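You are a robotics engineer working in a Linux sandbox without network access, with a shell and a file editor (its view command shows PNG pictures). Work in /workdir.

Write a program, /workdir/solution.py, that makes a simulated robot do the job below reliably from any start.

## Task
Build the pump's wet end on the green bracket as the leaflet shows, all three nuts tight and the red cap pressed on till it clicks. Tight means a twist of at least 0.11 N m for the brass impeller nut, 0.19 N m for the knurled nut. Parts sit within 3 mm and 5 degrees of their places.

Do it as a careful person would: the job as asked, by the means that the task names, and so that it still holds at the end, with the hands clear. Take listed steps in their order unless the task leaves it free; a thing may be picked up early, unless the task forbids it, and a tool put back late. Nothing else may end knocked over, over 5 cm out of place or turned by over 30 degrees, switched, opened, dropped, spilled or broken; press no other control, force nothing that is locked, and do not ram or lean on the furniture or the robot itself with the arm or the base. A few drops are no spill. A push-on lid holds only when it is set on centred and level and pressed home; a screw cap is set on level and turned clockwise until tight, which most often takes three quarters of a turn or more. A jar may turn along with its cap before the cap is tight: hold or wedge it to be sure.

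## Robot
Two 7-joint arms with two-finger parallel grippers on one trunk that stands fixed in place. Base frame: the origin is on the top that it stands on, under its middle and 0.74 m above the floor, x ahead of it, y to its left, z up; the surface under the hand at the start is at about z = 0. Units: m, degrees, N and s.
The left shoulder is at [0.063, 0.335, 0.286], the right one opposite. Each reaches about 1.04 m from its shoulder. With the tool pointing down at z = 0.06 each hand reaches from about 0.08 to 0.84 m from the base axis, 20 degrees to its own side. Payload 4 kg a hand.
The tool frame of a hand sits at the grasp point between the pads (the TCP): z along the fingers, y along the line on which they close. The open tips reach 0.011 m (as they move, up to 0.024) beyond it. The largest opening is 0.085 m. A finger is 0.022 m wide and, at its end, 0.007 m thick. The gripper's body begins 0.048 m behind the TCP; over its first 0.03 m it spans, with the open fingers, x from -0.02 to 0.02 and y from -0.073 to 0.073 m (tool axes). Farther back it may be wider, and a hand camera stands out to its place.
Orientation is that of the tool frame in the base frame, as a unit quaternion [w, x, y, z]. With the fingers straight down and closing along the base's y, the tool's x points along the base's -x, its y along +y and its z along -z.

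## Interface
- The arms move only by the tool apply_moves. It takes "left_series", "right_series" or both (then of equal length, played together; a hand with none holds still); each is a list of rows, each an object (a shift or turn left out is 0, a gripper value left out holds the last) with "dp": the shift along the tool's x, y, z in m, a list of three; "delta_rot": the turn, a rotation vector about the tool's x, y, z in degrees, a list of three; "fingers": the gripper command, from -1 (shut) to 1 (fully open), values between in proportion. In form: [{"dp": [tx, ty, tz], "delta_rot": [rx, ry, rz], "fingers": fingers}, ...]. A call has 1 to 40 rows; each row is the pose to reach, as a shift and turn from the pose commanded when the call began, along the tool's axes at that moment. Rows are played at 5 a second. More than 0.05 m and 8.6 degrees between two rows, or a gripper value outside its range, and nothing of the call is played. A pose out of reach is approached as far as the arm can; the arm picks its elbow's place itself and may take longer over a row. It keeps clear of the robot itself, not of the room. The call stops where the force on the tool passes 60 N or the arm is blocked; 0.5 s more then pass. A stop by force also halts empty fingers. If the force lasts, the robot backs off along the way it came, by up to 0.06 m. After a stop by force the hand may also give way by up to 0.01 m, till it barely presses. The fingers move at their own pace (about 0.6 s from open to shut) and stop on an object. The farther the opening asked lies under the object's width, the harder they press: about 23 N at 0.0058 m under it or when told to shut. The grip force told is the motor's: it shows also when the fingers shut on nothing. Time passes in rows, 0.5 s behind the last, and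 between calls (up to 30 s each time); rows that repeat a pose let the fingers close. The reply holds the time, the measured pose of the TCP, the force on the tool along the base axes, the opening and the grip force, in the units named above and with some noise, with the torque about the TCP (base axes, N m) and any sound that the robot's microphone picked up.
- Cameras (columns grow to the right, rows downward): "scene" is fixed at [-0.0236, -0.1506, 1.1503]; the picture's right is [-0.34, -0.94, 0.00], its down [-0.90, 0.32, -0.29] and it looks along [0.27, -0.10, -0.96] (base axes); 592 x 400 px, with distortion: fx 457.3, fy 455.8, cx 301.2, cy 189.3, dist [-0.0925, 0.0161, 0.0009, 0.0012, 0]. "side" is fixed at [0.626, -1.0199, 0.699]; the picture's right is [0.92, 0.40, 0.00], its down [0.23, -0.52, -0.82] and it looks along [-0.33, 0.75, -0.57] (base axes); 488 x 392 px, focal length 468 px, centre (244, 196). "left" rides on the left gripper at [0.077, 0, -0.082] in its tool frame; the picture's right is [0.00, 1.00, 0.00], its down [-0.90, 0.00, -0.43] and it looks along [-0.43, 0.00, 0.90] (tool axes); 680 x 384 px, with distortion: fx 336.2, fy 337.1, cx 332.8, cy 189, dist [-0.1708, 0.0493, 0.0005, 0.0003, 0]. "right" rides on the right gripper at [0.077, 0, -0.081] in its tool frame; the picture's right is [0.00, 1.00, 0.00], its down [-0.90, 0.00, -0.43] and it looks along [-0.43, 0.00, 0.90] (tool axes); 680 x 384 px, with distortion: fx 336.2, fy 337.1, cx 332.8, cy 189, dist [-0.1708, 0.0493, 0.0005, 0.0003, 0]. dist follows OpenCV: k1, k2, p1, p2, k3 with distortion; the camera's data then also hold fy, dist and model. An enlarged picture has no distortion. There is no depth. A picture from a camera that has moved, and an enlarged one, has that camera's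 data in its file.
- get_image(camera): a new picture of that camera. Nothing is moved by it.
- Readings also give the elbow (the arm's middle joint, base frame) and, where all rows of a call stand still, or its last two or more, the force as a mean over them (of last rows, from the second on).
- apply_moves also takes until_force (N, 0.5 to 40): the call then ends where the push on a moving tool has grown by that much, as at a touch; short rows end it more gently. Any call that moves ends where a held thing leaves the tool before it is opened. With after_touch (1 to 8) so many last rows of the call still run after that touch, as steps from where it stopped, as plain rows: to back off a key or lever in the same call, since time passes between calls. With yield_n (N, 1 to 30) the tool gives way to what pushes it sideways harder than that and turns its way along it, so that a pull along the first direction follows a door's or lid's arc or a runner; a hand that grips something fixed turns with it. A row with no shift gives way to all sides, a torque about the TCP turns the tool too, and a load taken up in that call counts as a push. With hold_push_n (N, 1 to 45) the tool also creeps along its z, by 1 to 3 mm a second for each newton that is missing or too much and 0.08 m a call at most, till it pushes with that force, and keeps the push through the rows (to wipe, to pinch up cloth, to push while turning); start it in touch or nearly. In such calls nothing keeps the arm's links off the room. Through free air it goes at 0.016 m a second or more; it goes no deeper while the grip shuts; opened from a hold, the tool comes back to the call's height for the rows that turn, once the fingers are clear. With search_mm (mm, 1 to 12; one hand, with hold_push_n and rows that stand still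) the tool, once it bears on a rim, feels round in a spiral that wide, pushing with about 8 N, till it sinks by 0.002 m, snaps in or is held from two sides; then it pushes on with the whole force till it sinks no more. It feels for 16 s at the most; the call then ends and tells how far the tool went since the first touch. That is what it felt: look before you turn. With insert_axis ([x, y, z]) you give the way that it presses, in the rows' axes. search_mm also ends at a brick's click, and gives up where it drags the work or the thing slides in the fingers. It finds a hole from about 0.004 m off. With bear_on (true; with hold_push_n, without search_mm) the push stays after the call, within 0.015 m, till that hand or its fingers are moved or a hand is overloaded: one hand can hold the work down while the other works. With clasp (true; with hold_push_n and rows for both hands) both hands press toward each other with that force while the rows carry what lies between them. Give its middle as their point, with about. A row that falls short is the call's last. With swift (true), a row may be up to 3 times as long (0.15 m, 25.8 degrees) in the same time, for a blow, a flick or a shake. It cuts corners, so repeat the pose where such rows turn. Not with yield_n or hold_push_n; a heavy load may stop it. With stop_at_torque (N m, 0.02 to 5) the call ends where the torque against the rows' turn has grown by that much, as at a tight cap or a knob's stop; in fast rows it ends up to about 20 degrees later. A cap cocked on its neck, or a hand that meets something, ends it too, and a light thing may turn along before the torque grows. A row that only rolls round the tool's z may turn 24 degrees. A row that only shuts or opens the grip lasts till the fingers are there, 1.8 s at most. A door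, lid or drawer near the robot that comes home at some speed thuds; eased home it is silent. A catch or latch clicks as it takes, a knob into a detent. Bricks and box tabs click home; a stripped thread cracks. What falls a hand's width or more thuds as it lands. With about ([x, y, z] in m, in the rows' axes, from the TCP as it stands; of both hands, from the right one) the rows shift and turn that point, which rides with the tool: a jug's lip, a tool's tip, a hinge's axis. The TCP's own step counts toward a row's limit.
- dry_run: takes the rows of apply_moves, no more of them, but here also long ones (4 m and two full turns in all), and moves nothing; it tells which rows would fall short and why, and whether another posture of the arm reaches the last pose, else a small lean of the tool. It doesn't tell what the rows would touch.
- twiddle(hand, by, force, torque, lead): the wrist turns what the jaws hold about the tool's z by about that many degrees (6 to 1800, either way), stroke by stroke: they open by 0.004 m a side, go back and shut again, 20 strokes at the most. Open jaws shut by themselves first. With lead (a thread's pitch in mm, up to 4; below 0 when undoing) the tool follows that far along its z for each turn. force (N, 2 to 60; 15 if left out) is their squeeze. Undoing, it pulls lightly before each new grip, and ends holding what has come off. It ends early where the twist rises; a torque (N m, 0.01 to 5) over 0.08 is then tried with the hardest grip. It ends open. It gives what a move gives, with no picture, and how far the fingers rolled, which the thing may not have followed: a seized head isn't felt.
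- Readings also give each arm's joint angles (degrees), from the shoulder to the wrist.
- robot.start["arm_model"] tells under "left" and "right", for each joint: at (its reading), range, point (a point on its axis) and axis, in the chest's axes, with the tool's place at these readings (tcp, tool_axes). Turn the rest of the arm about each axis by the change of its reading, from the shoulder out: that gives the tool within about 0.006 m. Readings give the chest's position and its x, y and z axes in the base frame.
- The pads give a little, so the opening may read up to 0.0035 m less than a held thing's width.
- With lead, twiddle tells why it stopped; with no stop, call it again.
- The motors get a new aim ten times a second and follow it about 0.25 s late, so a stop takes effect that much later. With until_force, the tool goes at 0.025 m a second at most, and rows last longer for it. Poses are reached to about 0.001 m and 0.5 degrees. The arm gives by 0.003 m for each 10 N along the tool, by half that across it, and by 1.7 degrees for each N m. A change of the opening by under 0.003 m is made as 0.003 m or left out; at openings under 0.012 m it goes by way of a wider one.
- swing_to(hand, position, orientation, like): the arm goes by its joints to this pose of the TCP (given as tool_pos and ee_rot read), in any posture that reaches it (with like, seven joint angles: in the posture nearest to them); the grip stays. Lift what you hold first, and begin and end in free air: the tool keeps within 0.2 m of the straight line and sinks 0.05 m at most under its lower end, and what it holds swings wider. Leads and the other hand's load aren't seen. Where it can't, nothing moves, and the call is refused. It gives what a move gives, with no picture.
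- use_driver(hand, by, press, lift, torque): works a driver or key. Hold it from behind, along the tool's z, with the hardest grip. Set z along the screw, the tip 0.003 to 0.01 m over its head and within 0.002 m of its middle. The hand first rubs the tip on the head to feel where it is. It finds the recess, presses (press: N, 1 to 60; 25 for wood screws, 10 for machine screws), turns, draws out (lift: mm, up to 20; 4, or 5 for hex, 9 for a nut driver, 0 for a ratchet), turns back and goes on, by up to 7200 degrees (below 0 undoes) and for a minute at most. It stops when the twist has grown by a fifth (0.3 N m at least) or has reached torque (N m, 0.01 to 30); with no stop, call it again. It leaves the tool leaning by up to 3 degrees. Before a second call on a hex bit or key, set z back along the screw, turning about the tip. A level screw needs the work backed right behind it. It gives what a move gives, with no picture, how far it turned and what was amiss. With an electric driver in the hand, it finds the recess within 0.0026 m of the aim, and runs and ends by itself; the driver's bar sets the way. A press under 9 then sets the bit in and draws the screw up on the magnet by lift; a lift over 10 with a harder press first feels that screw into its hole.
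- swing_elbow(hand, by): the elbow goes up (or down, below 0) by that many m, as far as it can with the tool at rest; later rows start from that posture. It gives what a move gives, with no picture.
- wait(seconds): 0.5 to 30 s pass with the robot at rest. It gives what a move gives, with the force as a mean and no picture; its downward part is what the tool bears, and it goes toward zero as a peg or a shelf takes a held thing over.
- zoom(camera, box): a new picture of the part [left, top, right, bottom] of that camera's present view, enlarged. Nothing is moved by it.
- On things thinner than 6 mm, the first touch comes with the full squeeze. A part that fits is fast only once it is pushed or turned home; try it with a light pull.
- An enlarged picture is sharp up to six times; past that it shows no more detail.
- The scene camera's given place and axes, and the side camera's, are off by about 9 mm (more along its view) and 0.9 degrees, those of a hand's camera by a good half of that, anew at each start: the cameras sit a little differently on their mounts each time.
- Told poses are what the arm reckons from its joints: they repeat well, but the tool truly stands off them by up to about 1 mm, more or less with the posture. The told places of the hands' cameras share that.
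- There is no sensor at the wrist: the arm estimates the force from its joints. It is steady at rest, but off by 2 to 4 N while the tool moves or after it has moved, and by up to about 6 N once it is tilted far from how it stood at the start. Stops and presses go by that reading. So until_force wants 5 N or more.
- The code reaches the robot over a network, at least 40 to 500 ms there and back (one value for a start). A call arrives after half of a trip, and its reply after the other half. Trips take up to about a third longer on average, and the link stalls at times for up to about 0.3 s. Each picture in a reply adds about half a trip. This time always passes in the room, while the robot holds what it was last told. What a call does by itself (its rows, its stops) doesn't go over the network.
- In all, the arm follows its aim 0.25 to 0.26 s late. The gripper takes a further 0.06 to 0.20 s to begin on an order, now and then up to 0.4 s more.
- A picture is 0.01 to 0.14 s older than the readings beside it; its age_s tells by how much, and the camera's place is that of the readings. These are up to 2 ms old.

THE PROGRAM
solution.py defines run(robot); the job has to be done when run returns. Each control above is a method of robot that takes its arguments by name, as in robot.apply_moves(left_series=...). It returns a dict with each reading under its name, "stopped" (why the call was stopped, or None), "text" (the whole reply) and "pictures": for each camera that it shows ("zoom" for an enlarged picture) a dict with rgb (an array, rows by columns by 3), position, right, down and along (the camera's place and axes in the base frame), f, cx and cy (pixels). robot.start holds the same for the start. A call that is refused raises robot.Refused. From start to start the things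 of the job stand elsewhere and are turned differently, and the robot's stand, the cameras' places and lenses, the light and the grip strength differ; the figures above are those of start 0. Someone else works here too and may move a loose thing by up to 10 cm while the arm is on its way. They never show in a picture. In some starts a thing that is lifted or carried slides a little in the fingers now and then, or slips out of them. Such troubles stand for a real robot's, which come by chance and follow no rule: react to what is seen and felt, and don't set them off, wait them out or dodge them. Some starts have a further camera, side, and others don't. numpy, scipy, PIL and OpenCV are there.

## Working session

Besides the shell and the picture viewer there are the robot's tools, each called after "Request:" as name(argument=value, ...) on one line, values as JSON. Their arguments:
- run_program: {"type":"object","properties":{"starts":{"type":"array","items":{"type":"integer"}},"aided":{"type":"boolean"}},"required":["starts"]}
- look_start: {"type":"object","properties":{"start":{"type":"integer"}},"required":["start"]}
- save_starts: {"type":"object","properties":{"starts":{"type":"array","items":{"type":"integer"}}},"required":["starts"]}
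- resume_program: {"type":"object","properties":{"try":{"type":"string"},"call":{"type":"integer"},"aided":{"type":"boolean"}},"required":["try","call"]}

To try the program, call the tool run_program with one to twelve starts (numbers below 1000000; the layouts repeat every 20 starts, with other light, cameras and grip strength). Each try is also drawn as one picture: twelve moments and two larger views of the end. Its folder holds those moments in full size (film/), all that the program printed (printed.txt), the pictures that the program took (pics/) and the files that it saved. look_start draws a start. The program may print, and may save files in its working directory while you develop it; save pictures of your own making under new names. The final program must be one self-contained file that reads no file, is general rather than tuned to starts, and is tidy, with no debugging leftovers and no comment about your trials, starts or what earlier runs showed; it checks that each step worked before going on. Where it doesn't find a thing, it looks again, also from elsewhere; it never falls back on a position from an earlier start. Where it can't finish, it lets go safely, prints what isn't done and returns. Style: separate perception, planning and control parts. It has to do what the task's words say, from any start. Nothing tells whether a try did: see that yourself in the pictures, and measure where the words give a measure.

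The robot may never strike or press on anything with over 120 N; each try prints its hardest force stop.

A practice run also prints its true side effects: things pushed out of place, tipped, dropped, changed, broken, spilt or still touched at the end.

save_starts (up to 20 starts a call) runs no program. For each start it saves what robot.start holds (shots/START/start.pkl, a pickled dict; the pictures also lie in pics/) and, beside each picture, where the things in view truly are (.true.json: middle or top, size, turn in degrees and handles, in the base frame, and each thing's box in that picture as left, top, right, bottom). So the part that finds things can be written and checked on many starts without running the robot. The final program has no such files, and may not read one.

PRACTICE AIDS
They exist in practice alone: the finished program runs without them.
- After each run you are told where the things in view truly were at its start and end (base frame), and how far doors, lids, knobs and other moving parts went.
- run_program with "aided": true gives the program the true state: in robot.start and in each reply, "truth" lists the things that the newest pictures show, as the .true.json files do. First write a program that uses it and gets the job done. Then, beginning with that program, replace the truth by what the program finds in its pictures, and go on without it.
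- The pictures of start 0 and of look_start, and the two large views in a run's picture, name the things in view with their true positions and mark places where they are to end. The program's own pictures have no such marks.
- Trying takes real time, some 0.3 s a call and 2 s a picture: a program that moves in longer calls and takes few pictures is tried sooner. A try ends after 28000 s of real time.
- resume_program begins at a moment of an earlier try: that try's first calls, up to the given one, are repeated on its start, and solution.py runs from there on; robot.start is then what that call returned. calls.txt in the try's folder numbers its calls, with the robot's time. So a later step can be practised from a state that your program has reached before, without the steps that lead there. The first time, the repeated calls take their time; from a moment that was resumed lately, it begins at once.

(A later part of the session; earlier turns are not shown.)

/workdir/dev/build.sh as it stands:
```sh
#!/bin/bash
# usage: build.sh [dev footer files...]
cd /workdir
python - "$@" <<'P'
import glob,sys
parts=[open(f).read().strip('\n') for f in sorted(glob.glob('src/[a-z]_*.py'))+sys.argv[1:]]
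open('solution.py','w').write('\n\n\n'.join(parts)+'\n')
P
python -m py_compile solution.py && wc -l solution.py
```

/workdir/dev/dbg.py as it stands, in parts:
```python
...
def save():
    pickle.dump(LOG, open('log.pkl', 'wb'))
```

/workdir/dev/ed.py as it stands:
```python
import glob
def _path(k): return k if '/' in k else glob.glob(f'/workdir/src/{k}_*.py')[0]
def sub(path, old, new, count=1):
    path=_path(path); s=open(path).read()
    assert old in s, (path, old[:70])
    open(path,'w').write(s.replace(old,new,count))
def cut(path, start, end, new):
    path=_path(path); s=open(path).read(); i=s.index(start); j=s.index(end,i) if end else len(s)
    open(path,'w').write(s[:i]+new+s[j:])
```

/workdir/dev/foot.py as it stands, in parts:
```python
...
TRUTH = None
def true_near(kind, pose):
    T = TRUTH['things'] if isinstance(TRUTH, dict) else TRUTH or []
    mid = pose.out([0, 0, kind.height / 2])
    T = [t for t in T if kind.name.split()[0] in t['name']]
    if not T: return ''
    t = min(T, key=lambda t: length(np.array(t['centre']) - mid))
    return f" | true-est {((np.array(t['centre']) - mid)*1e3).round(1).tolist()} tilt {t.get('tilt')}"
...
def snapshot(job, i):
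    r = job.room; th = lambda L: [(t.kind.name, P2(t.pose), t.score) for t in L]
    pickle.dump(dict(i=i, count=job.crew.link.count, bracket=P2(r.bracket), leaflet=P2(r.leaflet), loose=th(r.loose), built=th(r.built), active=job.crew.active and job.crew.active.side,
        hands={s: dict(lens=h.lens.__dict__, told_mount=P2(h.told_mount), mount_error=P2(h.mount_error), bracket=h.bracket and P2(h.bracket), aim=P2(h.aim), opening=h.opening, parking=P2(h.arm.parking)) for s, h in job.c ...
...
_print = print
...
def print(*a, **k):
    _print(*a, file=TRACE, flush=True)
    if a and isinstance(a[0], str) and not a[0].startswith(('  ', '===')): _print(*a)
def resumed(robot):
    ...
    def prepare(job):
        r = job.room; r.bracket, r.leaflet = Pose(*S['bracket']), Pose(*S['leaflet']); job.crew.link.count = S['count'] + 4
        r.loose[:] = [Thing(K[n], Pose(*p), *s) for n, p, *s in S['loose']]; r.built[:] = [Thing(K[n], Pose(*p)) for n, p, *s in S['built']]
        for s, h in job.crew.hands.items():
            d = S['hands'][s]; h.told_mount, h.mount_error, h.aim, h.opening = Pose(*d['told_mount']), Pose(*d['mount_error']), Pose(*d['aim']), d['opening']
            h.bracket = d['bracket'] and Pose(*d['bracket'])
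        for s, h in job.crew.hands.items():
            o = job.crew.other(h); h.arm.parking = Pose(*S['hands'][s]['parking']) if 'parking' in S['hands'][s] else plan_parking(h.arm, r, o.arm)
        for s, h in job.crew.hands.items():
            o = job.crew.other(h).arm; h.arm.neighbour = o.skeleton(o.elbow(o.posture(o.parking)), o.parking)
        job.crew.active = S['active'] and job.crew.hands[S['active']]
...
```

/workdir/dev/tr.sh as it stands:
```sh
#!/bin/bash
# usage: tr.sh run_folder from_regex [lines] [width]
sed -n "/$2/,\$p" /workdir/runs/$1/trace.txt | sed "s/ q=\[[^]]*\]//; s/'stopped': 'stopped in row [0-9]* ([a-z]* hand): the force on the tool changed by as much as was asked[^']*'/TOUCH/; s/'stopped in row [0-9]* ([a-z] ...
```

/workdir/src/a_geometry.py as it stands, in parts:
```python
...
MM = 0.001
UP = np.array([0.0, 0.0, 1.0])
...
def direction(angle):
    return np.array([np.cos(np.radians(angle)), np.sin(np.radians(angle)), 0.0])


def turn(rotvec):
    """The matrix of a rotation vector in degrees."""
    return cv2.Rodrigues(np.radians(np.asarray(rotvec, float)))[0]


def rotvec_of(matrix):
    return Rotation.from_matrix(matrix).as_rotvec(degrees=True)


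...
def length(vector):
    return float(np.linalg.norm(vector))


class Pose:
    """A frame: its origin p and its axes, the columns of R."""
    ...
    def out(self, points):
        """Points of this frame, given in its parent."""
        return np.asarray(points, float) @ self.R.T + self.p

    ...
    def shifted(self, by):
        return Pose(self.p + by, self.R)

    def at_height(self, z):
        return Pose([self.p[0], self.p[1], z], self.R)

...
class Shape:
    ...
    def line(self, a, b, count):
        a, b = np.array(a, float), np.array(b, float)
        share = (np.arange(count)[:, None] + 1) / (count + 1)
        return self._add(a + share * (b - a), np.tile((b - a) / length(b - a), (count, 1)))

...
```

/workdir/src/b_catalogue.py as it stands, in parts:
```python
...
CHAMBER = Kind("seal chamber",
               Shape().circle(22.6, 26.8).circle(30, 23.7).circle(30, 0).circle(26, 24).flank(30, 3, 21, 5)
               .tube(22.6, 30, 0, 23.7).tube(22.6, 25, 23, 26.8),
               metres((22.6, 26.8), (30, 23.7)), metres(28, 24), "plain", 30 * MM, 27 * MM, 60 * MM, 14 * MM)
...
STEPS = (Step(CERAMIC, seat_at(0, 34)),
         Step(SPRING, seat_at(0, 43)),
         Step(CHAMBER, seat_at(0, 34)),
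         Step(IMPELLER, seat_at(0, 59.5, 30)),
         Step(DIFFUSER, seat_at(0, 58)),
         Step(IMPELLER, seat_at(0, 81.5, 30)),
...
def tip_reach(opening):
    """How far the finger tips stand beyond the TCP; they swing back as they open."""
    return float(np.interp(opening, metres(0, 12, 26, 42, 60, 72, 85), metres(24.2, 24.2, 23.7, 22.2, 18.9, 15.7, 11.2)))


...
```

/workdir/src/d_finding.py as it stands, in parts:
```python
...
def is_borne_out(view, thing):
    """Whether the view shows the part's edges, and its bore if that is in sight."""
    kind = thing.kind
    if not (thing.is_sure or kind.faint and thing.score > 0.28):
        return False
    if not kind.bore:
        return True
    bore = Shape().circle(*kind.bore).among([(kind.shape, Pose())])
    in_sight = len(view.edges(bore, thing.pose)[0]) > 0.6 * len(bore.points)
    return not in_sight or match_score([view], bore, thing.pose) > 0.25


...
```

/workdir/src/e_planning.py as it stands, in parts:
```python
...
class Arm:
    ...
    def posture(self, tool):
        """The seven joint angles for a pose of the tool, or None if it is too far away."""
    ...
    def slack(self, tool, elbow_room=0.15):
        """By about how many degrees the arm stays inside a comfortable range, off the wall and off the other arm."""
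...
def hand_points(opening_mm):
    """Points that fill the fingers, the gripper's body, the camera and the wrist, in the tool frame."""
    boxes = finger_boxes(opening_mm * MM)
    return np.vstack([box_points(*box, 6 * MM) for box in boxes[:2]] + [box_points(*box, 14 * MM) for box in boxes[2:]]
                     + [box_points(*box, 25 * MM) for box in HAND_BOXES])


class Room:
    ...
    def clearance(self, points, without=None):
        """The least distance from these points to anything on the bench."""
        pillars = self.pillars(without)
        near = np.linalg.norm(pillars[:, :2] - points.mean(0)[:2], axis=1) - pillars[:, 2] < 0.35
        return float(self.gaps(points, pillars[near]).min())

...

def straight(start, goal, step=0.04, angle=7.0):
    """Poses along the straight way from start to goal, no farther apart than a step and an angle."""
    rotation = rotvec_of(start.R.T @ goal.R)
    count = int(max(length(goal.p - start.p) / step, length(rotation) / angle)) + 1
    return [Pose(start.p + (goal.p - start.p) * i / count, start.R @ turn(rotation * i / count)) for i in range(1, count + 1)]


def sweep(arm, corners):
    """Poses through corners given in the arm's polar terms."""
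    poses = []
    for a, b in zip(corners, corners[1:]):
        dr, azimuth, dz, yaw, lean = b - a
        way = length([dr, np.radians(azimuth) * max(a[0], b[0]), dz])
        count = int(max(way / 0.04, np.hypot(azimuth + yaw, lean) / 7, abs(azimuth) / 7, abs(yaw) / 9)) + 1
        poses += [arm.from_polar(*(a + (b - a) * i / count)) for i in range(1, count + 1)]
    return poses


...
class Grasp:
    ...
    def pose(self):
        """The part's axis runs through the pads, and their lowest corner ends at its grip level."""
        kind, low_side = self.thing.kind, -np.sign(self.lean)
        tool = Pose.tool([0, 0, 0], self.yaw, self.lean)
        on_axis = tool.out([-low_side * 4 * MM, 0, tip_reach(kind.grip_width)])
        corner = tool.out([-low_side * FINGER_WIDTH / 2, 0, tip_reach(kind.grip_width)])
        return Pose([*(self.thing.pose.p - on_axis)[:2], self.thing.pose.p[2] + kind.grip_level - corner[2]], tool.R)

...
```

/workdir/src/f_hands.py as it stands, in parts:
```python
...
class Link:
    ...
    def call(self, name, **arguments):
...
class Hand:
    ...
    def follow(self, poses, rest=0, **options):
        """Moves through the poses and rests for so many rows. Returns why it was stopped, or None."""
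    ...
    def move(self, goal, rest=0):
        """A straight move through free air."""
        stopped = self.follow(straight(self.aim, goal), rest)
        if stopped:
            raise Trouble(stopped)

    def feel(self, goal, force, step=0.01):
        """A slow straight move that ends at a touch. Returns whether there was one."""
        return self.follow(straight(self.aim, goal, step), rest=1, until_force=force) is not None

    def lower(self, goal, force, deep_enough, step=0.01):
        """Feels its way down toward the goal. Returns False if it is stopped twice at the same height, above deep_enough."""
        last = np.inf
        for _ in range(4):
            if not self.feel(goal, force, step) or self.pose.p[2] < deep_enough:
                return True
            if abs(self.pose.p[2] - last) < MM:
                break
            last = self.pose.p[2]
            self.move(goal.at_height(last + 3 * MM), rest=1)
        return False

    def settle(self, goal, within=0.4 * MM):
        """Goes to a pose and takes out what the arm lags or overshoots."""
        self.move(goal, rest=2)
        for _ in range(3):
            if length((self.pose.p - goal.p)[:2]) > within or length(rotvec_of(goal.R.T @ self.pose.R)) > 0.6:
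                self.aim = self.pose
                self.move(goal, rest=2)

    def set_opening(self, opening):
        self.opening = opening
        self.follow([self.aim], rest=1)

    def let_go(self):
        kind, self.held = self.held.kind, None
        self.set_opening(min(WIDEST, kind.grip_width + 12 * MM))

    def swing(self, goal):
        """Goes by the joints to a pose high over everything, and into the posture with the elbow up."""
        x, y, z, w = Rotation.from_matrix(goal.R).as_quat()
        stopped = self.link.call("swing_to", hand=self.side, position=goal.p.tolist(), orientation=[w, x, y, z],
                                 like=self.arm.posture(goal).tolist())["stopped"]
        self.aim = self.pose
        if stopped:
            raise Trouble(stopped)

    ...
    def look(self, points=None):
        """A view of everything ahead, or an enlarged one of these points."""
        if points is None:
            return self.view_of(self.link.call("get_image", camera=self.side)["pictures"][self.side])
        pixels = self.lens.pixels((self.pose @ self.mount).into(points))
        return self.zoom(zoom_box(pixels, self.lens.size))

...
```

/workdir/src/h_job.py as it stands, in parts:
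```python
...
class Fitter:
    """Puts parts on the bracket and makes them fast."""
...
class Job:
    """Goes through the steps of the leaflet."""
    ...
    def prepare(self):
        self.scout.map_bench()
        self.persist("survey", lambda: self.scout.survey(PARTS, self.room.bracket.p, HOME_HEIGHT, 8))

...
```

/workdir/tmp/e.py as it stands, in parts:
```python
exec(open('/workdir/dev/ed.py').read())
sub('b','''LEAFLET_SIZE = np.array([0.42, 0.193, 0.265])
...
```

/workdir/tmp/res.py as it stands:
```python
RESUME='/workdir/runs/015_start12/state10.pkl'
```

```bash
cd /workdir && cat dev/probe.py | head -60; tail -5 solution.py; cat runs/018_start12/printed.txt | head -80; ls runs/018_start12 runs/017_start45
```

```text
def _run(robot):
    job = Job(robot); job.prepare(); hand = job.crew.hands['right']; hand.aim = hand.pose; hand.opening = hand.width
    step = STEPS[10]; seat = hand.bracket @ step.seat
    for tq in (0.22, 0.22, 0.27, 0.27, 0.33, 0.4):
        r = hand.link.call('twiddle', hand='right', by=200., force=15, torque=tq, lead=1.0)
        print('tq', tq, r['stopped'], r.get('fingers rolled'), r.get('strokes'), r['right_ft_torque'], r['right_grip_force'])
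        hand.aim, hand.opening = hand.pose, hand.width
        hand.move(hand.aim, rest=2)
        nut = fit_seated(hand.look_at(Thing(step.kind, seat), 0.012), step.kind, seat, job.room.built)
        print('nut', show(nut))
        hand.settle(Pose(seat.p * [1, 1, 0] + UP * 0.149, hand.aim.R))
    print(r['text'][-700:])
        for k in range(6):
            e = err(g); out.append(((h.aim.p - g.p)[:2] * 1e3).round(1).tolist() + ['>'] + e[:2].round(1).tolist())
            if length(e[:2]) < .3: break
            h.follow([h.aim.shifted(-e * MM * gain)], rest=2)
        print(gain, out)
plain mean [-0.25  0.2   0.06 -0.08 -0.1  -0.02] sd [0.11 0.19 0.18 0.09 0.1  0.11] xy [0.6 0.2 0.3 0.4 0.4 0.5 0.4 0.2]
back3 mean [-0.15  0.06 -0.02 -0.02  0.01  0.02] sd [0.25 0.21 0.21 0.09 0.13 0.12] xy [0.3 0.1 0.4 0.5 0.3 0.5 0.1 0.4]
back6 mean [-0.26 -0.18  0.14  0.06 -0.06 -0.11] sd [0.25 0.17 0.19 0.09 0.1  0.11] xy [0.4 0.4 0.7 0.5 0.5 0.1 0.2 0.4]
dither mean [-0.25 -0.49 -0.22  0.03 -0.07 -0.02] sd [0.23 0.27 0.1  0.09 0.12 0.14] xy [0.6 0.7 0.8 0.9 0.3 0.1 0.5 0.9]
slow mean [-0.37 -0.18 -0.14 -0.    0.01 -0.  ] sd [0.35 0.21 0.16 0.13 0.13 0.11] xy [0.2 0.7 0.6 0.7 0.6 0.1 0.8 0.5]
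1 [[0.0, 0.0, '>', -0.7, -0.4], [0.7, 0.4, '>', 0.4, -0.1], [0.4, 0.5, '>', 0.4, -0.1], [0.0, 0.6, '>', 0.4, -0.1], [-0.3, 0.6, '>', 0.4, -0.1], [-0.7, 0.7, '>', -1.2, 0.4]]
1 [[0.0, 0.0, '>', 0.1, -0.1]]
1 [[0.0, 0.0, '>', -0.5, -0.2], [0.5, 0.2, '>', -0.4, -0.3], [0.9, 0.5, '>', 0.8, 0.2], [0.1, 0.3, '>', -0.3, -0.4], [0.4, 0.6, '>', 0.6, 0.0], [-0.2, 0.6, '>', -0.1, -0.2]]
1 [[0.0, 0.0, '>', -0.7, -0.3], [0.7, 0.3, '>', 0.8, -0.8], [-0.0, 1.0, '>', 0.2, 0.3], [-0.2, 0.7, '>', 0.2, 0.3], [-0.3, 0.3, '>', -0.4, -0.4], [0.1, 0.7, '>', 0.4, 0.2]]
0.5 [[0.0, 0.0, '>', -0.7, -0.4], [0.3, 0.2, '>', -0.6, -0.3], [0.6, 0.3, '>', 0.5, -0.1], [0.3, 0.3, '>', 0.4, -0.1], [0.1, 0.4, '>', 0.3, 0.0], [-0.1, 0.4, '>', -0.5, -0.5]]
0.5 [[0.0, 0.0, '>', 0.1, -0.4], [-0.0, 0.2, '>', 0.1, -0.4], [-0.1, 0.4, '>', 0.1, -0.4], [-0.1, 0.6, '>', -0.1, -0.3], [-0.0, 0.7, '>', 0.1, -0.4], [-0.0, 0.9, '>', 0.1, -0.4]]
0.5 [[0.0, 0.0, '>', -0.2, -0.6], [0.1, 0.3, '>', -0.2, -0.7], [0.2, 0.6, '>', 0.2, -0.5], [0.2, 0.9, '>', 0.3, -0.4], [0.0, 1.1, '>', -0.2, 0.3], [0.2, 0.9, '>', -0.2, 0.2]]
0.5 [[0.0, 0.0, '>', -0.1, -0.7], [0.1, 0.3, '>', -0.1, -0.7], [0.1, 0.7, '>', -0.1, -0.7], [0.2, 1.0, '>', -0.1, -0.7], [0.3, 1.3, '>', 0.5, 0.6], [0.0, 1.0, '>', 0.5, 0.6]]
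runs/017_start45:
calls.txt
film
film.png
log.pkl
pics
printed.txt
solution.py
state0.pkl
state1.pkl
state2.pkl
state3.pkl
trace.txt

runs/018_start12:
calls.txt
film
film.png
pics
printed.txt
solution.py
```

View /workdir/start0/pics/000_scene.png

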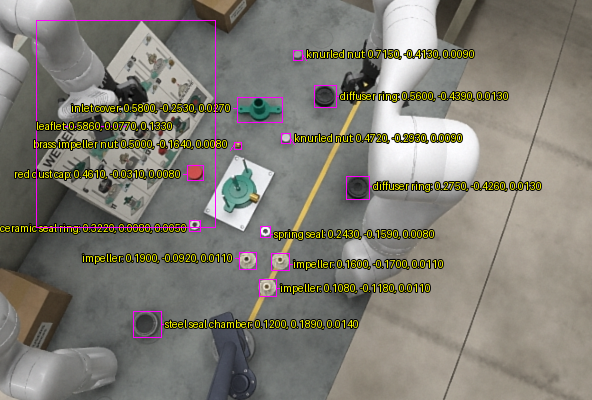

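```bash
cd /workdir && dev/tr.sh 017_start45 '=== step 2' 60 190; echo; dev/tr.sh 017_start40 '=== step 2' 45 190
```

```text
=== step 2 seal chamber call 123 real 99
  #125 r  p=[383.8, 271.2, 88.9] yaw=-89.8 Fz=-0.9] w=72.5 
  recognise [('seal ', 0.7)] [384.0, 271.0] -> seal chamber [382.7, 271.4, -0.3] yaw=0.0 tilt=0.0 s=0.77  | true-est [0.3, -0.4, 0.8] tilt 0
  scan 1 0.4 s; missing {}
  #128 r  p=[381.5, 272.0, 52.1] yaw=-89.8 Fz=-1.0] w=72.5 
  #129 r  p=[383.5, 271.3, 51.3] yaw=-89.8 Fz=0.0] w=72.5 
  #130 r  p=[382.5, 271.0, 52.6] yaw=-90.3 Fz=-0.1] w=72.5 
  recognise [('seal ', 0.77)] [383.0, 271.0] -> seal chamber [382.5, 271.4, -0.6] yaw=0.0 tilt=0.0 s=0.71  | true-est [0.5, -0.4, 1.1] tilt 0
  #132 r {uf8} p=[382.2, 271.0, 32.4] yaw=-90.3 Fz=1.1] w=72.5 
  #133 r  p=[382.2, 271.0, 32.7] yaw=-90.3 Fz=0.9] w=72.5 
  recognise [('seal ', 0.71)] [383.0, 271.0] -> seal chamber [382.3, 271.4, -0.5] yaw=0.0 tilt=0.0 s=0.73  | true-est [0.7, -0.4, 1.0] tilt 0
  #135 r  p=[382.3, 271.0, 32.7] yaw=-90.3 Fz=0.6] w=59.5 
  #136 r  p=[381.6, 270.8, 88.3] yaw=-90.3 Fz=-3.6] w=59.5 
  #137 r  p=[218.4, 0.7, 184.8] yaw=-100.1 Fz=-2.6] w=59.5 
  held seal chamber [-0.5, 0.5, 33.0] yaw=-90.3 tilt=0.3 s=0.75 was [0.4, 0.0, 33.2] -90.3  | true-est [-0.3, -0.7, -0.3] tilt 0
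  refit [0.13, -0.37, 0.32] -0.04 0.76
  #140 r  p=[218.1, 0.7, 173.5] yaw=-100.1 Fz=-1.4] w=59.5 
  #141 r  p=[219.5, 1.1, 172.5] yaw=-100.1 Fz=-2.1] w=59.5 
  #142 r {uf10} p=[219.7, 2.0, 89.6] yaw=-100.1 Fz=-1.6] w=59.5 
  #143 r  p=[219.6, 1.9, 89.2] yaw=-100.1 Fz=0.0] w=72.5 
  #144 r  p=[220.0, 1.3, 179.7] yaw=-100.1 Fz=-0.4] w=72.5 
  seated seal chamber [219.8, 0.9, 60.9] yaw=-90.1 tilt=0.2 s=0.23 off [0.1, 0.1, 27.2]  | true-est [0.2, -0.9, -23.4] tilt 0
=== step 3 impeller call 145 real 113
  #147 r  p=[244.0, 147.3, 89.7] yaw=-112.0 Fz=-0.9] w=30.0 
  recognise [('impel', 0.85)] [244.0, 147.0] -> impeller [242.7, 146.0, -0.6] yaw=7.8 tilt=0.0 s=0.73  | true-est [0.3, -1.0, 0.6] tilt 0
  scan 1 0.3 s; missing {}
  #150 r  p=[243.0, 146.8, 51.8] yaw=-112.0 Fz=-0.5] w=30.0 
  #151 r  p=[242.8, 146.8, 50.9] yaw=-112.0 Fz=-0.4] w=30.0 
  #152 r  p=[242.6, 145.4, 51.9] yaw=-112.6 Fz=-0.4] w=30.0 
  #153 r  p=[242.8, 145.3, 50.7] yaw=-112.2 Fz=-1.3] w=30.0 
  recognise [('impel', 0.73)] [243.0, 146.0] -> impeller [242.7, 145.8, -0.4] yaw=8.1 tilt=0.0 s=0.70  | true-est [0.3, -0.8, 0.4] tilt 0
  #155 r {uf8} p=[242.6, 145.6, 34.8] yaw=-112.2 Fz=-0.2] w=30.0 
  #156 r  p=[242.6, 145.7, 34.9] yaw=-112.2 Fz=-0.3] w=30.0 
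  recognise [('impel', 0.7)] [243.0, 146.0] -> impeller [242.7, 146.0, -0.3] yaw=9.1 tilt=0.0 s=0.66  | true-est [0.3, -1.0, 0.3] tilt 0
  #158 r  p=[242.5, 145.8, 35.2] yaw=-111.6 Fz=1.1] w=17.5 
  #159 r  p=[243.0, 145.3, 89.4] yaw=-111.6 Fz=-2.4] w=17.5 
  #160 r  p=[219.6, 0.6, 186.2] yaw=-120.5 Fz=-1.0] w=17.5 
  held impeller [0.8, 0.1, 35.0] yaw=-119.8 tilt=2.3 s=0.65 was [0.2, 0.0, 35.5] -120.7  | true-est [-0.1, -0.7, -0.5] tilt 0
  refit [0.21, -0.09, 0.32] -0.06 0.83
  #163 r  p=[220.6, 2.0, 174.6] yaw=-179.5 Fz=0.4] w=17.5 
  #164 r  p=[220.1, 1.5, 175.4] yaw=179.8 Fz=-0.8] w=17.5 
  #165 r {uf10} p=[220.0, 0.5, 131.1] yaw=179.8 Fz=-3.4] w=17.5 {TOUCH, 'stopped in row 6 (right hand)': "the force on the tool changed by as much as was asked; the commanded pose now lies o
  #166 r  p=[220.2, 0.4, 132.3] yaw=-179.7 Fz=-6.1] w=17.5 
  #167 r {uf10} p=[220.3, 0.5, 131.3] yaw=-179.7 Fz=-1.6] w=17.5 {TOUCH, 'stopped in row 2 (right hand)': "the force on the tool changed by as much as was asked; the commanded pose now lies 
  #168 r {'hold_push_n': 9, 'search_mm': 2} p=[220.1, 0.1, 100.6] yaw=-179.8 Fz=-0.2] w=17.5 {'stopped': 'stopped in row 3 (right hand): it sank and bears again, or is held from two sides; t
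  #169 r {uf10} p=[220.1, 0.1, 100.7] yaw=-179.8 Fz=-0.3] w=17.5 {TOUCH, 'stopped in row 2 (right hand)': "the force on the tool changed by as much as was asked; the commanded pose now lies 
  #170 r  p=[220.3, 0.1, 103.0] yaw=-179.8 Fz=-3.2] w=17.5 
  #171 r {uf10} p=[220.4, 0.2, 100.7] yaw=-179.8 Fz=0.7] w=17.5 {TOUCH, 'stopped in row 3 (right hand)': "the force on the tool changed by as much as was asked; the commanded pose now lies o
  #172 r  p=[220.2, -0.4, 186.4] yaw=-179.8 Fz=-1.5] w=17.5 
  #173 r  p=[218.4, 1.6, 186.1] yaw=-119.7 Fz=-0.2] w=17.5 
  held impeller [-0.1, 0.5, 33.6] yaw=-119.4 tilt=2.0 s=0.57 was [0.8, 0.1, 35.0] -119.8  | true-est [0.9, -0.1, 1.4] tilt 2
  refit [0.04, -0.04, 0.32] -0.07 0.84
  #176 r  p=[219.7, 1.4, 173.6] yaw=-119.8 Fz=-0.4] w=17.5 
  #177 r  p=[219.2, 2.3, 173.5] yaw=-119.3 Fz=0.1] w=17.5 
  #178 r  p=[220.6, 2.3, 173.6] yaw=-119.3 Fz=0.1] w=17.5 
  #179 r  p=[219.9, 1.9, 173.5] yaw=-119.3 Fz=-1.4] w=17.5 
  #180 r {uf10} p=[220.1, 1.4, 155.3] yaw=-119.3 Fz=0.6] w=17.5 {TOUCH, 'stopped in row 4 (right hand)': "the force on the tool changed by as much as was asked; the commanded pose now lies o
  #181 r  p=[219.3, 1.8, 158.6] yaw=-119.7 Fz=-1.5] w=17.5 
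  #182 r {uf10} p=[219.2, 1.8, 155.9] yaw=-119.7 Fz=1.0] w=17.5 {TOUCH, 'stopped in row 2 (right hand)': "the force on the tool changed by as much as was asked; the commanded pose now lies o
  #183 r {'hold_push_n': 9, 'search_mm': 2} p=[220.1, -0.7, 100.7] yaw=-119.6 Fz=0.9] w=17.5 {'stopped': 'stopped in row 3 (right hand): it sank and bears again, or is held from two sides; t

=== step 2 seal chamber call 137 real 113
  #139 l  p=[123.8, 176.1, 80.7] yaw=120.1 Fz=-1.0] w=72.4 
  recognise [('seal ', 0.58)] [119.0, 188.0] -> seal chamber [119.7, 190.7, -0.4] yaw=0.0 tilt=0.0 s=0.61  | true-est [0.3, -1.7, 0.9] tilt 0
  scan 1 0.1 s; missing {}
  #142 l  p=[124.1, 179.1, 44.6] yaw=120.1 Fz=-0.3] w=72.4 
  #143 l  p=[126.3, 179.5, 43.7] yaw=120.1 Fz=-1.0] w=72.4 
  recognise [('seal ', 0.61)] [120.0, 191.0] -> seal chamber [119.3, 190.3, -0.5] yaw=0.0 tilt=0.0 s=0.69  | true-est [0.7, -1.3, 1.0] tilt 0
  #145 l {uf8} p=[125.5, 179.5, 24.4] yaw=120.1 Fz=0.8] w=72.4 
  #146 l  p=[125.5, 179.4, 24.6] yaw=120.1 Fz=0.9] w=72.4 
  recognise [('seal ', 0.69)] [119.0, 190.0] -> seal chamber [119.2, 190.2, -0.4] yaw=0.0 tilt=0.0 s=0.73  | true-est [0.8, -1.2, 0.9] tilt 0
  #148 l  p=[125.9, 179.3, 24.6] yaw=120.1 Fz=1.0] w=59.2 
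  #149 l  p=[125.7, 178.8, 79.2] yaw=120.0 Fz=-3.4] w=59.2 
  #150 l  p=[270.8, 96.5, 45.4] yaw=120.1 Fz=-1.2] w=59.2 
  #151 l {uf6} p=[270.2, 96.4, 24.5] yaw=120.1 Fz=-0.4] w=59.2 {TOUCH, 'stopped in row 6 (left hand)': "the force on the tool changed by as much as was asked; the commanded pose now lies on 
  #152 l  p=[270.2, 96.4, 24.4] yaw=120.1 Fz=-0.7] w=72.4 
  #153 l  p=[269.7, 96.7, 79.6] yaw=120.1 Fz=-0.2] w=72.7 
  #155 l  p=[264.2, 107.5, 87.9] yaw=135.1 Fz=0.5] w=72.7 
  recognise [('seal ', 1.0)] [264.0, 107.0] -> seal chamber [264.6, 107.1, -0.7] yaw=0.0 tilt=0.0 s=0.51  | true-est [0.4, -1.1, 1.2] tilt 0
  scan 1 0.4 s; missing {}
  #158 l  p=[264.0, 107.7, 51.2] yaw=135.0 Fz=1.6] w=72.7 
  #159 l  p=[264.8, 106.3, 51.3] yaw=135.0 Fz=1.5] w=72.7 
  #160 l  p=[265.2, 107.3, 51.4] yaw=135.0 Fz=0.9] w=72.4 
  recognise [('seal ', 0.51)] [265.0, 107.0] -> seal chamber [264.8, 106.9, -0.6] yaw=0.0 tilt=0.0 s=0.56  | true-est [0.2, -0.9, 1.1] tilt 0
  #162 l {uf8} p=[264.8, 107.2, 32.4] yaw=135.0 Fz=0.8] w=72.4 
  #163 l  p=[264.9, 107.1, 32.6] yaw=135.0 Fz=0.7] w=72.4 
  recognise [('seal ', 0.56)] [265.0, 107.0] -> seal chamber [264.5, 106.9, -0.3] yaw=0.0 tilt=0.0 s=0.60  | true-est [0.5, -0.9, 0.8] tilt 0
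  #165 l  p=[264.9, 107.0, 32.5] yaw=135.0 Fz=0.9] w=59.6 
  #166 l  p=[264.8, 107.1, 87.3] yaw=135.0 Fz=-0.3] w=59.6 
  #167 l  p=[368.8, -126.1, 183.0] yaw=130.3 Fz=-0.5] w=59.6 
  held seal chamber [0.4, 0.6, 32.8] yaw=135.0 tilt=0.2 s=0.58 was [-0.0, 0.0, 32.8] 135.0  | true-est [0.0, -1.4, 0.5] tilt 0
  refit [-0.18, -0.03, 0.18] 0.04 0.69
  #170 l  p=[369.4, -125.4, 172.1] yaw=130.3 Fz=-1.6] w=59.6 
  #171 l  p=[367.5, -125.5, 172.7] yaw=129.8 Fz=-1.3] w=59.6 
  #172 l  p=[368.5, -125.8, 172.9] yaw=129.8 Fz=-1.3] w=59.6 
  #173 l  p=[367.2, -125.0, 172.4] yaw=130.3 Fz=-1.6] w=59.6 
  #174 l {uf10} p=[367.9, -125.4, 88.9] yaw=130.3 Fz=0.4] w=59.6 
  #175 l  p=[367.9, -125.4, 89.2] yaw=130.3 Fz=1.9] w=72.4 
  #176 l  p=[367.7, -125.2, 179.7] yaw=130.3 Fz=1.7] w=72.4 
  seated seal chamber [368.0, -126.1, 30.3] yaw=-44.7 tilt=0.1 s=0.15 off [-0.0, 0.1, -3.5]  | true-est [-0.0, -0.9, -4.8] tilt 0
=== step 3 impeller call 177 real 135
  #179 l  p=[189.7, -90.7, 89.5] yaw=140.7 Fz=1.3] w=30.1 
  recognise [('impel', 0.86)] [190.0, -91.0] -> impeller [190.0, -91.0, -0.2] yaw=19.9 tilt=0.0 s=0.78  | true-est [0.0, -1.0, 0.2] tilt 0
  scan 1 0.4 s; missing {}
  #182 l  p=[190.0, -91.4, 51.2] yaw=140.2 Fz=1.2] w=30.1 
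  recognise [('impel', 0.78)] [190.0, -91.0] -> impeller [189.7, -91.2, -0.3] yaw=19.2 tilt=0.0 s=0.73  | true-est [0.3, -0.8, 0.3] tilt 0
```

```bash
cd /workdir && cat > tmp/e1.py <<'P'
exec(open('/workdir/dev/ed.py').read())
cut('e','def straight(start','def sweep(','''def between(start, goal, share):
    return Pose(start.p + (goal.p - start.p) * share, start.R @ turn(rotvec_of(start.R.T @ goal.R) * share))


def straight(start, goal, step=0.04, angle=7.0):
    """Poses along the straight way from start to goal, no farther apart than a step and an angle."""
    count = int(max(length(goal.p - start.p) / step, length(rotvec_of(start.R.T @ goal.R)) / angle)) + 1
    return [between(start, goal, i / count) for i in range(1, count + 1)]


''')
cut('f','    def feel(self','    def lower(','''    def feel(self, goal, force, step=0.01):
        """A slow straight move that ends at a touch, with the aim on its line. Returns whether there was one."""
        start, way = self.aim, goal.p - self.aim.p
        touched = self.follow(straight(start, goal, step), rest=1, until_force=force) is not None
        if touched:
            self.aim = between(start, goal, (self.pose.p - start.p) @ way / max(way @ way, MM ** 2))
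        return touched

''')
cut('f','    def settle(self','    def set_opening(','''    def settle(self, goal, within=0.35 * MM):
        """Goes to a pose and takes out what the arm misses it by. Short steps stick, so each new try takes a run-up."""
        self.move(goal, rest=2)
        for attempt in range(7):
            miss, askew = self.pose.p - goal.p, length(rotvec_of(goal.R.T @ self.pose.R)) > 0.7
            if length(miss[:2]) < within and abs(miss[2]) < MM and not askew:
                return
            self.aim = Pose(goal.p + miss * (1 if length(miss) > MM else 0.5), self.pose.R if askew else goal.R)
            self.follow([goal.shifted(direction(140 * attempt) * 2.5 * MM + UP * MM), goal], rest=2)

''')
sub('f','''                                 like=self.arm.posture(goal).tolist())["stopped"]
        self.aim = self.pose
''','''                                 like=self.arm.posture(goal).tolist())["stopped"]
        self.aim = self.pose if stopped else goal
''')
sub('h','''                return False
        hand.let_go()
        return True
''','''                return False
        if step.kind is CHAMBER:
            hand.settle(goal, within=0.25 * MM)
        hand.let_go()
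        return True
''')
P
python tmp/e1.py && python - <<'P'
exec(open('/workdir/dev/ed.py').read())
sub('/workdir/dev/dbg.py',"T = [t for t in T if kind.name.split()[0] in t['name']]","T = [t for t in T if {'seal chamber': 'chamber', 'inlet cover': 'cover'}.get(kind.name, kind.name.split()[0]) in t['name']]")
sub('/workdir/dev/dbg.py',"loose=th(r.loose),","cartons=dict(r.cartons), loose=th(r.loose),")
sub('/workdir/dev/dbg.py',"job.crew.link.count = S['count'] + 4","job.crew.link.count = S['count'] + 4; r.cartons.update(S.get('cartons', {}))")
P
cat > tmp/exp.py <<'P'
OFF = np.array([0, 0, 0]) * MM
_so = Fitter.slide_on
def slide_on(self, hand, step, seat, yaw):
    r = _so(self, hand, step, seat.shifted(OFF), yaw)
    hand.move(hand.aim.at_height(0.18), rest=3); hand.look()
    T = TRUTH['things'] if isinstance(TRUTH, dict) else TRUTH
    for t in T:
        if 'chamber' in t['name'] or 'bracket' in t['name'] or 'spring' in t['name']: _print(t)
    _print('seat', seat.p * 1e3, OFF * 1e3)
    save(); raise SystemExit
Fitter.slide_on = slide_on
P
echo "RESUME='/workdir/runs/017_start45/state2.pkl'" > tmp/res.py; dev/build.sh dev/dbg.py tmp/res.py tmp/exp.py dev/foot.py; cat dev/foot.py | head -20; grep -n "RESUME = " dev/*.py
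```

```text
2026 solution.py
import sys, os
VERBOSE = True
_call = Link.call
def call(self, name, **a):
    t = time.time()
    r = _call(self, name, **a); self.count = getattr(self, 'count', 0) + 1
    if r.get('truth'): globals()['TRUTH'] = r['truth']
    if name in ('zoom', 'get_image'): return r
    if name == 'dry_run':
        if 'short' in r['text']: print(f'  #{self.count} dry', r['text'][:200])
        return r
    s = a.get('hand') or [k for k in a if k.endswith('_series')][0][:-7]
    o = {k: (round(v, 2) if isinstance(v, float) else v) for k, v in a.items() if not k.endswith('_series') and k not in ('hand', 'position', 'orientation', 'like')}
    w, x, y, z = r[s+'_ee_rot']; P = Pose(r[s+'_tool_pos'], Rotation.from_quat([x, y, z, w]).as_matrix())
    e = {k: (v[:110] if isinstance(v, str) else v) for k, v in extra(r).items()}
    e.update({k: v for k, v in r.items() if 'out of reach' in k})
    e = {k: v for k, v in e.items() if 'joints allow' not in k}
    print(f"  #{self.count} t={r['time']} {name[:5]} {s[0]} n={len(a.get(s+'_series', []))} {o or ''} p={(P.p*1e3).round(1).tolist()} yaw={wrap(P.yaw):.1f} F={r[s+'_force']} w={r[s+'_grip_width']*1e3:.1f} q={np.round(r[s+'_joint angles']).astype(int).tolist()} {e or ''}")
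    return r
Link.call = call
dev/foot.py:80:RESUME = globals().get('RESUME')Traceback (most recent call last):
  File "<stdin>", line 2, in <module>
  File "<string>", line 5, in sub
AssertionError: ('/workdir/dev/dbg.py', "T = [t for t in T if kind.name.split()[0] in t['name']]")
```

```bash
cd /workdir && python - <<'P'
exec(open('/workdir/dev/ed.py').read())
F='/workdir/dev/foot.py'
sub(F,"T = [t for t in T if kind.name.split()[0] in t['name']]","T = [t for t in T if {'seal chamber': 'chamber', 'inlet cover': 'cover'}.get(kind.name, kind.name.split()[0]) in t['name']]")
sub(F,"loose=th(r.loose),","cartons=dict(r.cartons), loose=th(r.loose),")
sub(F,"job.crew.link.count = S['count'] + 4","job.crew.link.count = S['count'] + 4; r.cartons.update(S.get('cartons', {}))")
sub('/workdir/tmp/exp.py',"save(); raise SystemExit","raise ValueError('end')")
sub('/workdir/tmp/exp.py',"_print(t)","_print({k: t[k] for k in t if k in ('name','centre','tilt','size')})")
P
dev/build.sh dev/dbg.py tmp/res.py dev/foot.py tmp/exp.py
```

```text
2026 solution.py
```

Request:
resume_program(try="017_start45", call=123, aided=true)

```text
start 45: the program ran to its end; ended at 223 s after 24 calls; force stops 0; side effects: none; picture: runs/019_start45/film.png
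truly, at the start (base frame, m): ceramic seal ring middle [0.099, 0.09, 0.005], turned 103.0 degrees; spring seal middle [0.094, 0.043, 0.008], turned -107.0 degrees; steel seal chamber middle [0.383, 0.271, 0.014], turned 41.0 degrees; impeller middle [0.104, -0.024, 0.011], turned -173.0 degrees; impeller middle [0.243, 0.145, 0.011], turned -22.0 degrees; impeller middle [0.137, 0.168, 0.011], turned 60.0 degrees; diffuser ring middle [0.374, -0.155, 0.013], turned 19.0 degrees; diffuser ring middle [0.091, -0.442, 0.013], turned -130.0 degrees; inlet cover middle [0.238, -0.328, 0.027], turned -54.0 degrees; brass impeller nut middle [0.31, 0.11, 0.008], turned -50.0 degrees; knurled nut middle [0.125, -0.199, 0.009], turned -74.0 degrees; knurled nut middle [0.074, -0.222, 0.009], turned 29.0 degrees; red dust cap middle [0.34, 0.018, 0.008], turned 138.0 degrees; leaflet middle [0.532, -0.03, 0.133], turned -89.0 degrees
truly, at the end (base frame, m): ceramic seal ring middle [0.22, -0.001, 0.039], turned 126.0 degrees; spring seal middle [0.22, 0.0, 0.051], turned -57.0 degrees; steel seal chamber middle [0.22, 0.0, 0.048], turned 24.0 degrees; impeller middle [0.104, -0.024, 0.011], turned -173.0 degrees; impeller middle [0.243, 0.145, 0.011], turned -22.0 degrees; impeller middle [0.137, 0.168, 0.011], turned 60.0 degrees; diffuser ring middle [0.374, -0.155, 0.013], turned 19.0 degrees; diffuser ring middle [0.091, -0.442, 0.013], turned -130.0 degrees; inlet cover middle [0.238, -0.328, 0.027], turned -54.0 degrees; brass impeller nut middle [0.31, 0.11, 0.008], turned -50.0 degrees; knurled nut middle [0.125, -0.199, 0.009], turned -74.0 degrees; knurled nut middle [0.074, -0.222, 0.009], turned 29.0 degrees; red dust cap middle [0.34, 0.018, 0.008],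 turned 138.0 degrees; leaflet middle [0.532, -0.03, 0.133], turned -89.0 degrees
{'name': 'spring seal', 'centre': [0.22, 0.0, 0.051], 'size': [0.024, 0.024, 0.016], 'tilt': 0}
{'name': 'steel seal chamber', 'centre': [0.22, 0.0, 0.048], 'size': [0.06, 0.06, 0.027], 'tilt': 0}
seat [219.96   0.63  34.  ] [0. 0. 0.]
in run
    _run(robot)
    ~~~~^^^^^^^
  File "solution.py", line 1868, in run
    job.do(left[0])
    ~~~~~~^^^^^^^^^
  File "solution.py", line 2006, in <lambda>
    Job.do = lambda self, step: do1(self, step) if STEPS.index(step) >= S['i'] else None
                                ~~~^^^^^^^^^^^^
  File "solution.py", line 1975, in do
    _do(self, step)
    ~~~^^^^^^^^^^^^
  File "solution.py", line 1832, in do
    self.persist(step.kind.name, partial(self.fit, step))
    ~~~~~~~~~~~~^^^^^^^^^^^^^^^^^^^^^^^^^^^^^^^^^^^^^^^^^
  File "solution.py", line 1809, in persist
    return action()
  File "solution.py", line 1845, in fit
    fitter.put_on(hand, step)
    ~~~~~~~~~~~~~^^^^^^^^^^^^
  File "solution.py", line 1679, in put_on
    if way(hand, step, seat, yaw):
       ~~~^^^^^^^^^^^^^^^^^^^^^^^
  File "solution.py", line 2025, in slide_on
    raise ValueError('end')
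ValueError: end

real 16 cpu 1
```

```bash
cd /workdir && cat > tmp/exp.py <<'P'
def tru(hand):
    hand.look()
    T = TRUTH['things'] if isinstance(TRUTH, dict) else TRUTH
    return [t for t in T if 'chamber' in t['name']][0]
def _run(robot):
    job = Job(robot); job.prepare(); hand = job.crew.active; B = hand.bracket; seat = B @ STEPS[2].seat
    hand.aim = hand.pose
    def grip_pose(c, d, lean, level=14):
        tool = Pose.tool([0, 0, 0], B.yaw + 90, lean)
        tip = tool.out([0, 0, tip_reach(0.06)])
        return Pose(c - B.R[:, 1] * d + UP * level * MM - tip, tool.R)
    lean = -22
    g = grip_pose(seat.p, 0.009, lean)
    _print('z axis', B.R.T @ g.R[:, 2], 'x axis', B.R.T @ g.R[:, 0], 'slack', hand.arm.slack(g), 'gap', job.room.clearance(g.out(hand_points(66))))
    hand.opening = 0.068
    hand.move(g.at_height(0.2), rest=2); hand.settle(g.at_height(0.16))
    _print('lower', hand.lower(g, 8, g.p[2] + MM)); hand.settle(g)
    for r, a in [(0, 0), (0.5, 0), (0.5, 180), (0.5, 90), (0.5, 270), (1, 0), (1, 180), (1, 90), (1, 270), (1.5, 0), (1.5, 180), (1.5, 90), (1.5, 270), (2, 0), (2, 180), (2, 90), (2, 270)]:
        hand.set_opening(0); w = hand.width; base = hand.pose
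        hand.move(g.shifted(UP * 0.022), rest=1)
        hand.settle(Pose(base.p + UP * 0.022 + B.R @ direction(a) * r * MM, g.R), within=0.2 * MM)
        t0 = tru(hand)
        hand.set_opening(0.068); hand.link.call('wait', seconds=0.5)
        t = tru(hand); off = B.R.T @ (np.array(t['centre']) - seat.p)
        _print(r, a, w, 'held tilt', t0['tilt'], '->', (off * 1e3).round(), t['tilt'])
        if off[2] > 0.0152:
            c = np.r_[t['centre'][:2], seat.p[2]]
            hand.set_opening(0.075); g2 = grip_pose(c, 0.015, lean, 16)
            hand.move(g2.at_height(g2.p[2] + 0.02), rest=1); ok = hand.lower(g2, 8, g2.p[2] + MM)
            hand.set_opening(0); w = hand.width
            hand.settle(grip_pose(seat.p, 0.015, lean, 17)); hand.set_opening(0.068)
            t = tru(hand); _print('   recover', ok, w, (B.R.T @ (np.array(t['centre']) - seat.p) * 1e3).round(), t['tilt'])
            if t['centre'][2] > 0.0492: break
        hand.settle(g)
P
cat runs/019_start45/calls.txt | tail -5; dev/tr.sh 019_start45 '=== step 2' 40 150 | tail -14; ls runs/019_start45
```

```text
143 217.7 s apply_moves
144 219.1 s apply_moves
145 220.5 s apply_moves
146 222.4 s apply_moves
147 222.7 s get_image
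  File "solution.py", line 2006, in <lambda>
    Job.do = lambda self, step: do1(self, step) if STEPS.index(step) >= S['i'] else None
                                ~~~^^^^^^^^^^^^
  File "solution.py", line 1975, in do
    _do(self, step)
    ~~~^^^^^^^^^^^^
  File "solution.py", line 1832, in do
    self.persist(step.kind.name, partial(self.fit, step))
    ~~~~~~~~~~~~^^^^^^^^^^^^^^^^^^^^^^^^^^^^^^^^^^^^^^^^^
  File "solution.py", line 1809, in persist
    return action()
  File "solution.py", line 1845, in fit
    fitter.put_on(hand, step)
    ~~~~~~~~~~~~~^^^^^^^^^^^^
calls.txt
film
film.png
log.pkl
pics
printed.txt
solution.py
state2.pkl
trace.txt
```

```bash
cd /workdir && grep -v '^  File\|^    ' runs/019_start45/trace.txt | sed 's/ q=.*//' | tail -16 | cut -c1-150; echo "RESUME='/workdir/runs/019_start45/state2.pkl'" > tmp/res.py; dev/build.sh dev/dbg.py tmp/res.py dev/foot.py tmp/exp.py
```

```text
  #135 t=203.5 apply r n=2  p=[381.8, 271.7, 33.6] yaw=-89.8 F=[1.0, -0.6, 0.8] w=72.5
  recognise [('seal ', 0.71)] [382.0, 272.0] -> seal chamber [382.3, 271.5, -0.3] yaw=0.0 tilt=0.0 s=0.73  | true-est [0.7, -0.5, 0.8] tilt 0
  #137 t=206.0 apply r n=2  p=[381.9, 271.7, 33.7] yaw=-89.8 F=[0.2, -0.2, 0.5] w=59.5
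  #138 t=207.2 apply r n=2  p=[382.2, 271.7, 89.2] yaw=-89.8 F=[-0.1, -0.5, -4.5] w=59.5
  #139 t=211.2 apply r n=16  p=[219.2, 0.4, 185.4] yaw=-99.7 F=[1.5, -0.2, -2.8] w=59.5
  held seal chamber [-1.1, 0.5, 33.9] yaw=-89.8 tilt=0.2 s=0.77 was [-0.2, 0.0, 34.0] -89.8  | true-est [-0.2, -0.2, -0.0] tilt 0
  refit [0.26, -0.12, 0.32] -0.03 0.76
  #142 t=213.4 apply r n=3  p=[219.5, 1.6, 174.2] yaw=-99.7 F=[-1.1, 0.7, -1.8] w=59.5
  #143 t=217.7 apply r n=10 {'until_force': 10} p=[220.0, 2.0, 90.1] yaw=-99.7 F=[0.3, 0.1, -1.7] w=59.5
  #144 t=219.1 apply r n=3  p=[219.9, 1.8, 89.6] yaw=-99.7 F=[0.4, -0.1, -2.0] w=59.5
  #145 t=220.5 apply r n=2  p=[220.0, 1.8, 89.7] yaw=-100.1 F=[-0.8, 0.2, -0.3] w=72.5
  #146 t=222.4 apply r n=6  p=[220.1, 1.6, 180.3] yaw=-100.1 F=[0.2, -0.2, -0.8] w=72.5
  Traceback (most recent call last):
ValueError: end

real 16 cpu 1
2049 solution.py
```

Request:
resume_program(try="019_start45", call=147, aided=true)

```text
start 45: the program ran to its end; ended at 255 s after 21 calls; force stops 0; side effects: none; picture: runs/020_start45/film.png
truly, at the start (base frame, m): ceramic seal ring middle [0.099, 0.09, 0.005], turned 103.0 degrees; spring seal middle [0.094, 0.043, 0.008], turned -107.0 degrees; steel seal chamber middle [0.383, 0.271, 0.014], turned 41.0 degrees; impeller middle [0.104, -0.024, 0.011], turned -173.0 degrees; impeller middle [0.243, 0.145, 0.011], turned -22.0 degrees; impeller middle [0.137, 0.168, 0.011], turned 60.0 degrees; diffuser ring middle [0.374, -0.155, 0.013], turned 19.0 degrees; diffuser ring middle [0.091, -0.442, 0.013], turned -130.0 degrees; inlet cover middle [0.238, -0.328, 0.027], turned -54.0 degrees; brass impeller nut middle [0.31, 0.11, 0.008], turned -50.0 degrees; knurled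 nut middle [0.125, -0.199, 0.009], turned -74.0 degrees; knurled nut middle [0.074, -0.222, 0.009], turned 29.0 degrees; red dust cap middle [0.34, 0.018, 0.008], turned 138.0 degrees; leaflet middle [0.532, -0.03, 0.133], turned -89.0 degrees
truly, at the end (base frame, m): ceramic seal ring middle [0.22, -0.001, 0.039], turned 126.0 degrees; spring seal middle [0.22, 0.0, 0.051], turned -57.0 degrees; steel seal chamber middle [0.214, -0.005, 0.049], turned 24.0 degrees; impeller middle [0.104, -0.024, 0.011], turned -173.0 degrees; impeller middle [0.243, 0.145, 0.011], turned -22.0 degrees; impeller middle [0.137, 0.168, 0.011], turned 60.0 degrees; diffuser ring middle [0.374, -0.155, 0.013], turned 19.0 degrees; diffuser ring middle [0.091, -0.442, 0.013], turned -130.0 degrees; inlet cover middle [0.238, -0.328, 0.027], turned -54.0 degrees; brass impeller nut middle [0.31, 0.11, 0.008], turned -50.0 degrees; knurled nut middle [0.125, -0.199, 0.009], turned -74.0 degrees; knurled nut middle [0.074, -0.222, 0.009], turned 29.0 degrees; red dust cap middle [0.34, 0.018, 0.008], turned 138.0 degrees; leaflet middle [0.532, -0.03, 0.133], turned -89.0 degrees
z axis [ 0.    0.37 -0.93] x axis [-0.   -0.93 -0.37] slack 14.457535964181147 gap 0.003679881598863029
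lower True
Traceback (most recent call last):
  File "solution.py", line 2011, in run
    _run(robot)
    ~~~~^^^^^^^
  File "solution.py", line 2038, in _run
    hand.set_opening(0.068); hand.link.call('wait', seconds=0.5)
                             ~~~~~~~~~~~~~~^^^^^^^^^^^^^^^^^^^^^
  File "solution.py", line 1915, in call
    s = a.get('hand') or [k for k in a if k.endswith('_series')][0][:-7]
                         ~~~~~~~~~~~~~~~~~~~~~~~~~~~~~~~~~~~~~~~^^^
IndexError: list index out of range

real 11 cpu 0
```

```bash
cd /workdir && grep -v '^  File\|^    ' runs/020_start45/trace.txt | sed 's/ q=.*//' | tail -22 | cut -c1-150; python - <<'P'
exec(open('/workdir/dev/ed.py').read())
sub('/workdir/dev/foot.py',"if name in ('zoom', 'get_image'): return r","if name in ('zoom', 'get_image', 'wait'): return r")
P
ls runs/020_start45/pics; python - <<'P'
import cv2,glob,numpy as np
f=sorted(glob.glob('/workdir/runs/020_start45/film/*'))
print(f[-3:])
p=sorted(glob.glob('/workdir/runs/020_start45/pics/*.png'))
cv2.imwrite('/workdir/tmp/a.png',cv2.imread(p[-1]))
P
```

```text
  #132 t=229.3 apply r n=17  p=[202.8, 0.6, 200.2] yaw=0.3 F=[-0.4, -1.4, -0.7] w=68.4
  #133 t=230.9 apply r n=4  p=[202.7, 0.4, 160.0] yaw=0.3 F=[0.0, -0.6, -0.3] w=67.9
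  #134 t=232.5 apply r n=4  p=[203.5, 0.6, 159.5] yaw=0.3 F=[0.5, 0.1, -0.7] w=67.9
  #135 t=237.3 apply r n=11 {'until_force': 8} p=[203.6, 0.3, 65.2] yaw=0.3 F=[-0.1, -1.0, 0.2] w=67.9
  #136 t=238.7 apply r n=3  p=[203.7, 0.3, 65.3] yaw=0.3 F=[-0.2, -1.1, 0.4] w=67.9
  #137 t=240.2 apply r n=4  p=[203.7, 0.9, 65.4] yaw=0.3 F=[-0.7, -1.3, -0.6] w=68.4
  #138 t=241.8 apply r n=2  p=[203.7, 1.0, 65.5] yaw=0.2 F=[-0.8, -1.3, -0.2] w=59.5
  #139 t=242.9 apply r n=2  p=[203.6, 0.3, 87.1] yaw=0.2 F=[-0.8, -0.5, -1.7] w=59.5
  #140 t=244.2 apply r n=3  p=[203.3, 1.2, 87.5] yaw=0.2 F=[-0.7, -1.0, -2.3] w=59.5
  #141 t=245.9 apply r n=4  p=[203.9, 1.2, 87.4] yaw=0.2 F=[0.4, -0.3, -1.0] w=59.5
  #142 t=247.4 apply r n=4  p=[203.2, 0.8, 87.9] yaw=0.2 F=[0.4, -0.3, -0.7] w=59.5
  #143 t=249.0 apply r n=4  p=[203.8, 0.7, 87.4] yaw=0.2 F=[-0.6, -1.0, -3.0] w=59.5
  #144 t=250.5 apply r n=4  p=[204.1, 1.2, 87.4] yaw=0.2 F=[0.6, -0.9, -2.5] w=59.5
  #145 t=252.1 apply r n=4  p=[203.7, 0.8, 87.3] yaw=0.2 F=[-1.4, -0.6, -2.2] w=59.5
  #147 t=253.9 apply r n=2  p=[203.7, 0.9, 87.4] yaw=0.2 F=[-1.2, -0.4, -0.7] w=68.8
  Traceback (most recent call last):
IndexError: list index out of range

real 11 cpu 0
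175_right.json
175_right.png
176_left.json
176_left.png
177_right.json
177_right.png
178_scene.json
178_scene.png
196_right.json
196_right.png
['/workdir/runs/020_start45/film/09_251s.png', '/workdir/runs/020_start45/film/10_251s.png', '/workdir/runs/020_start45/film/11_255s.png']
```

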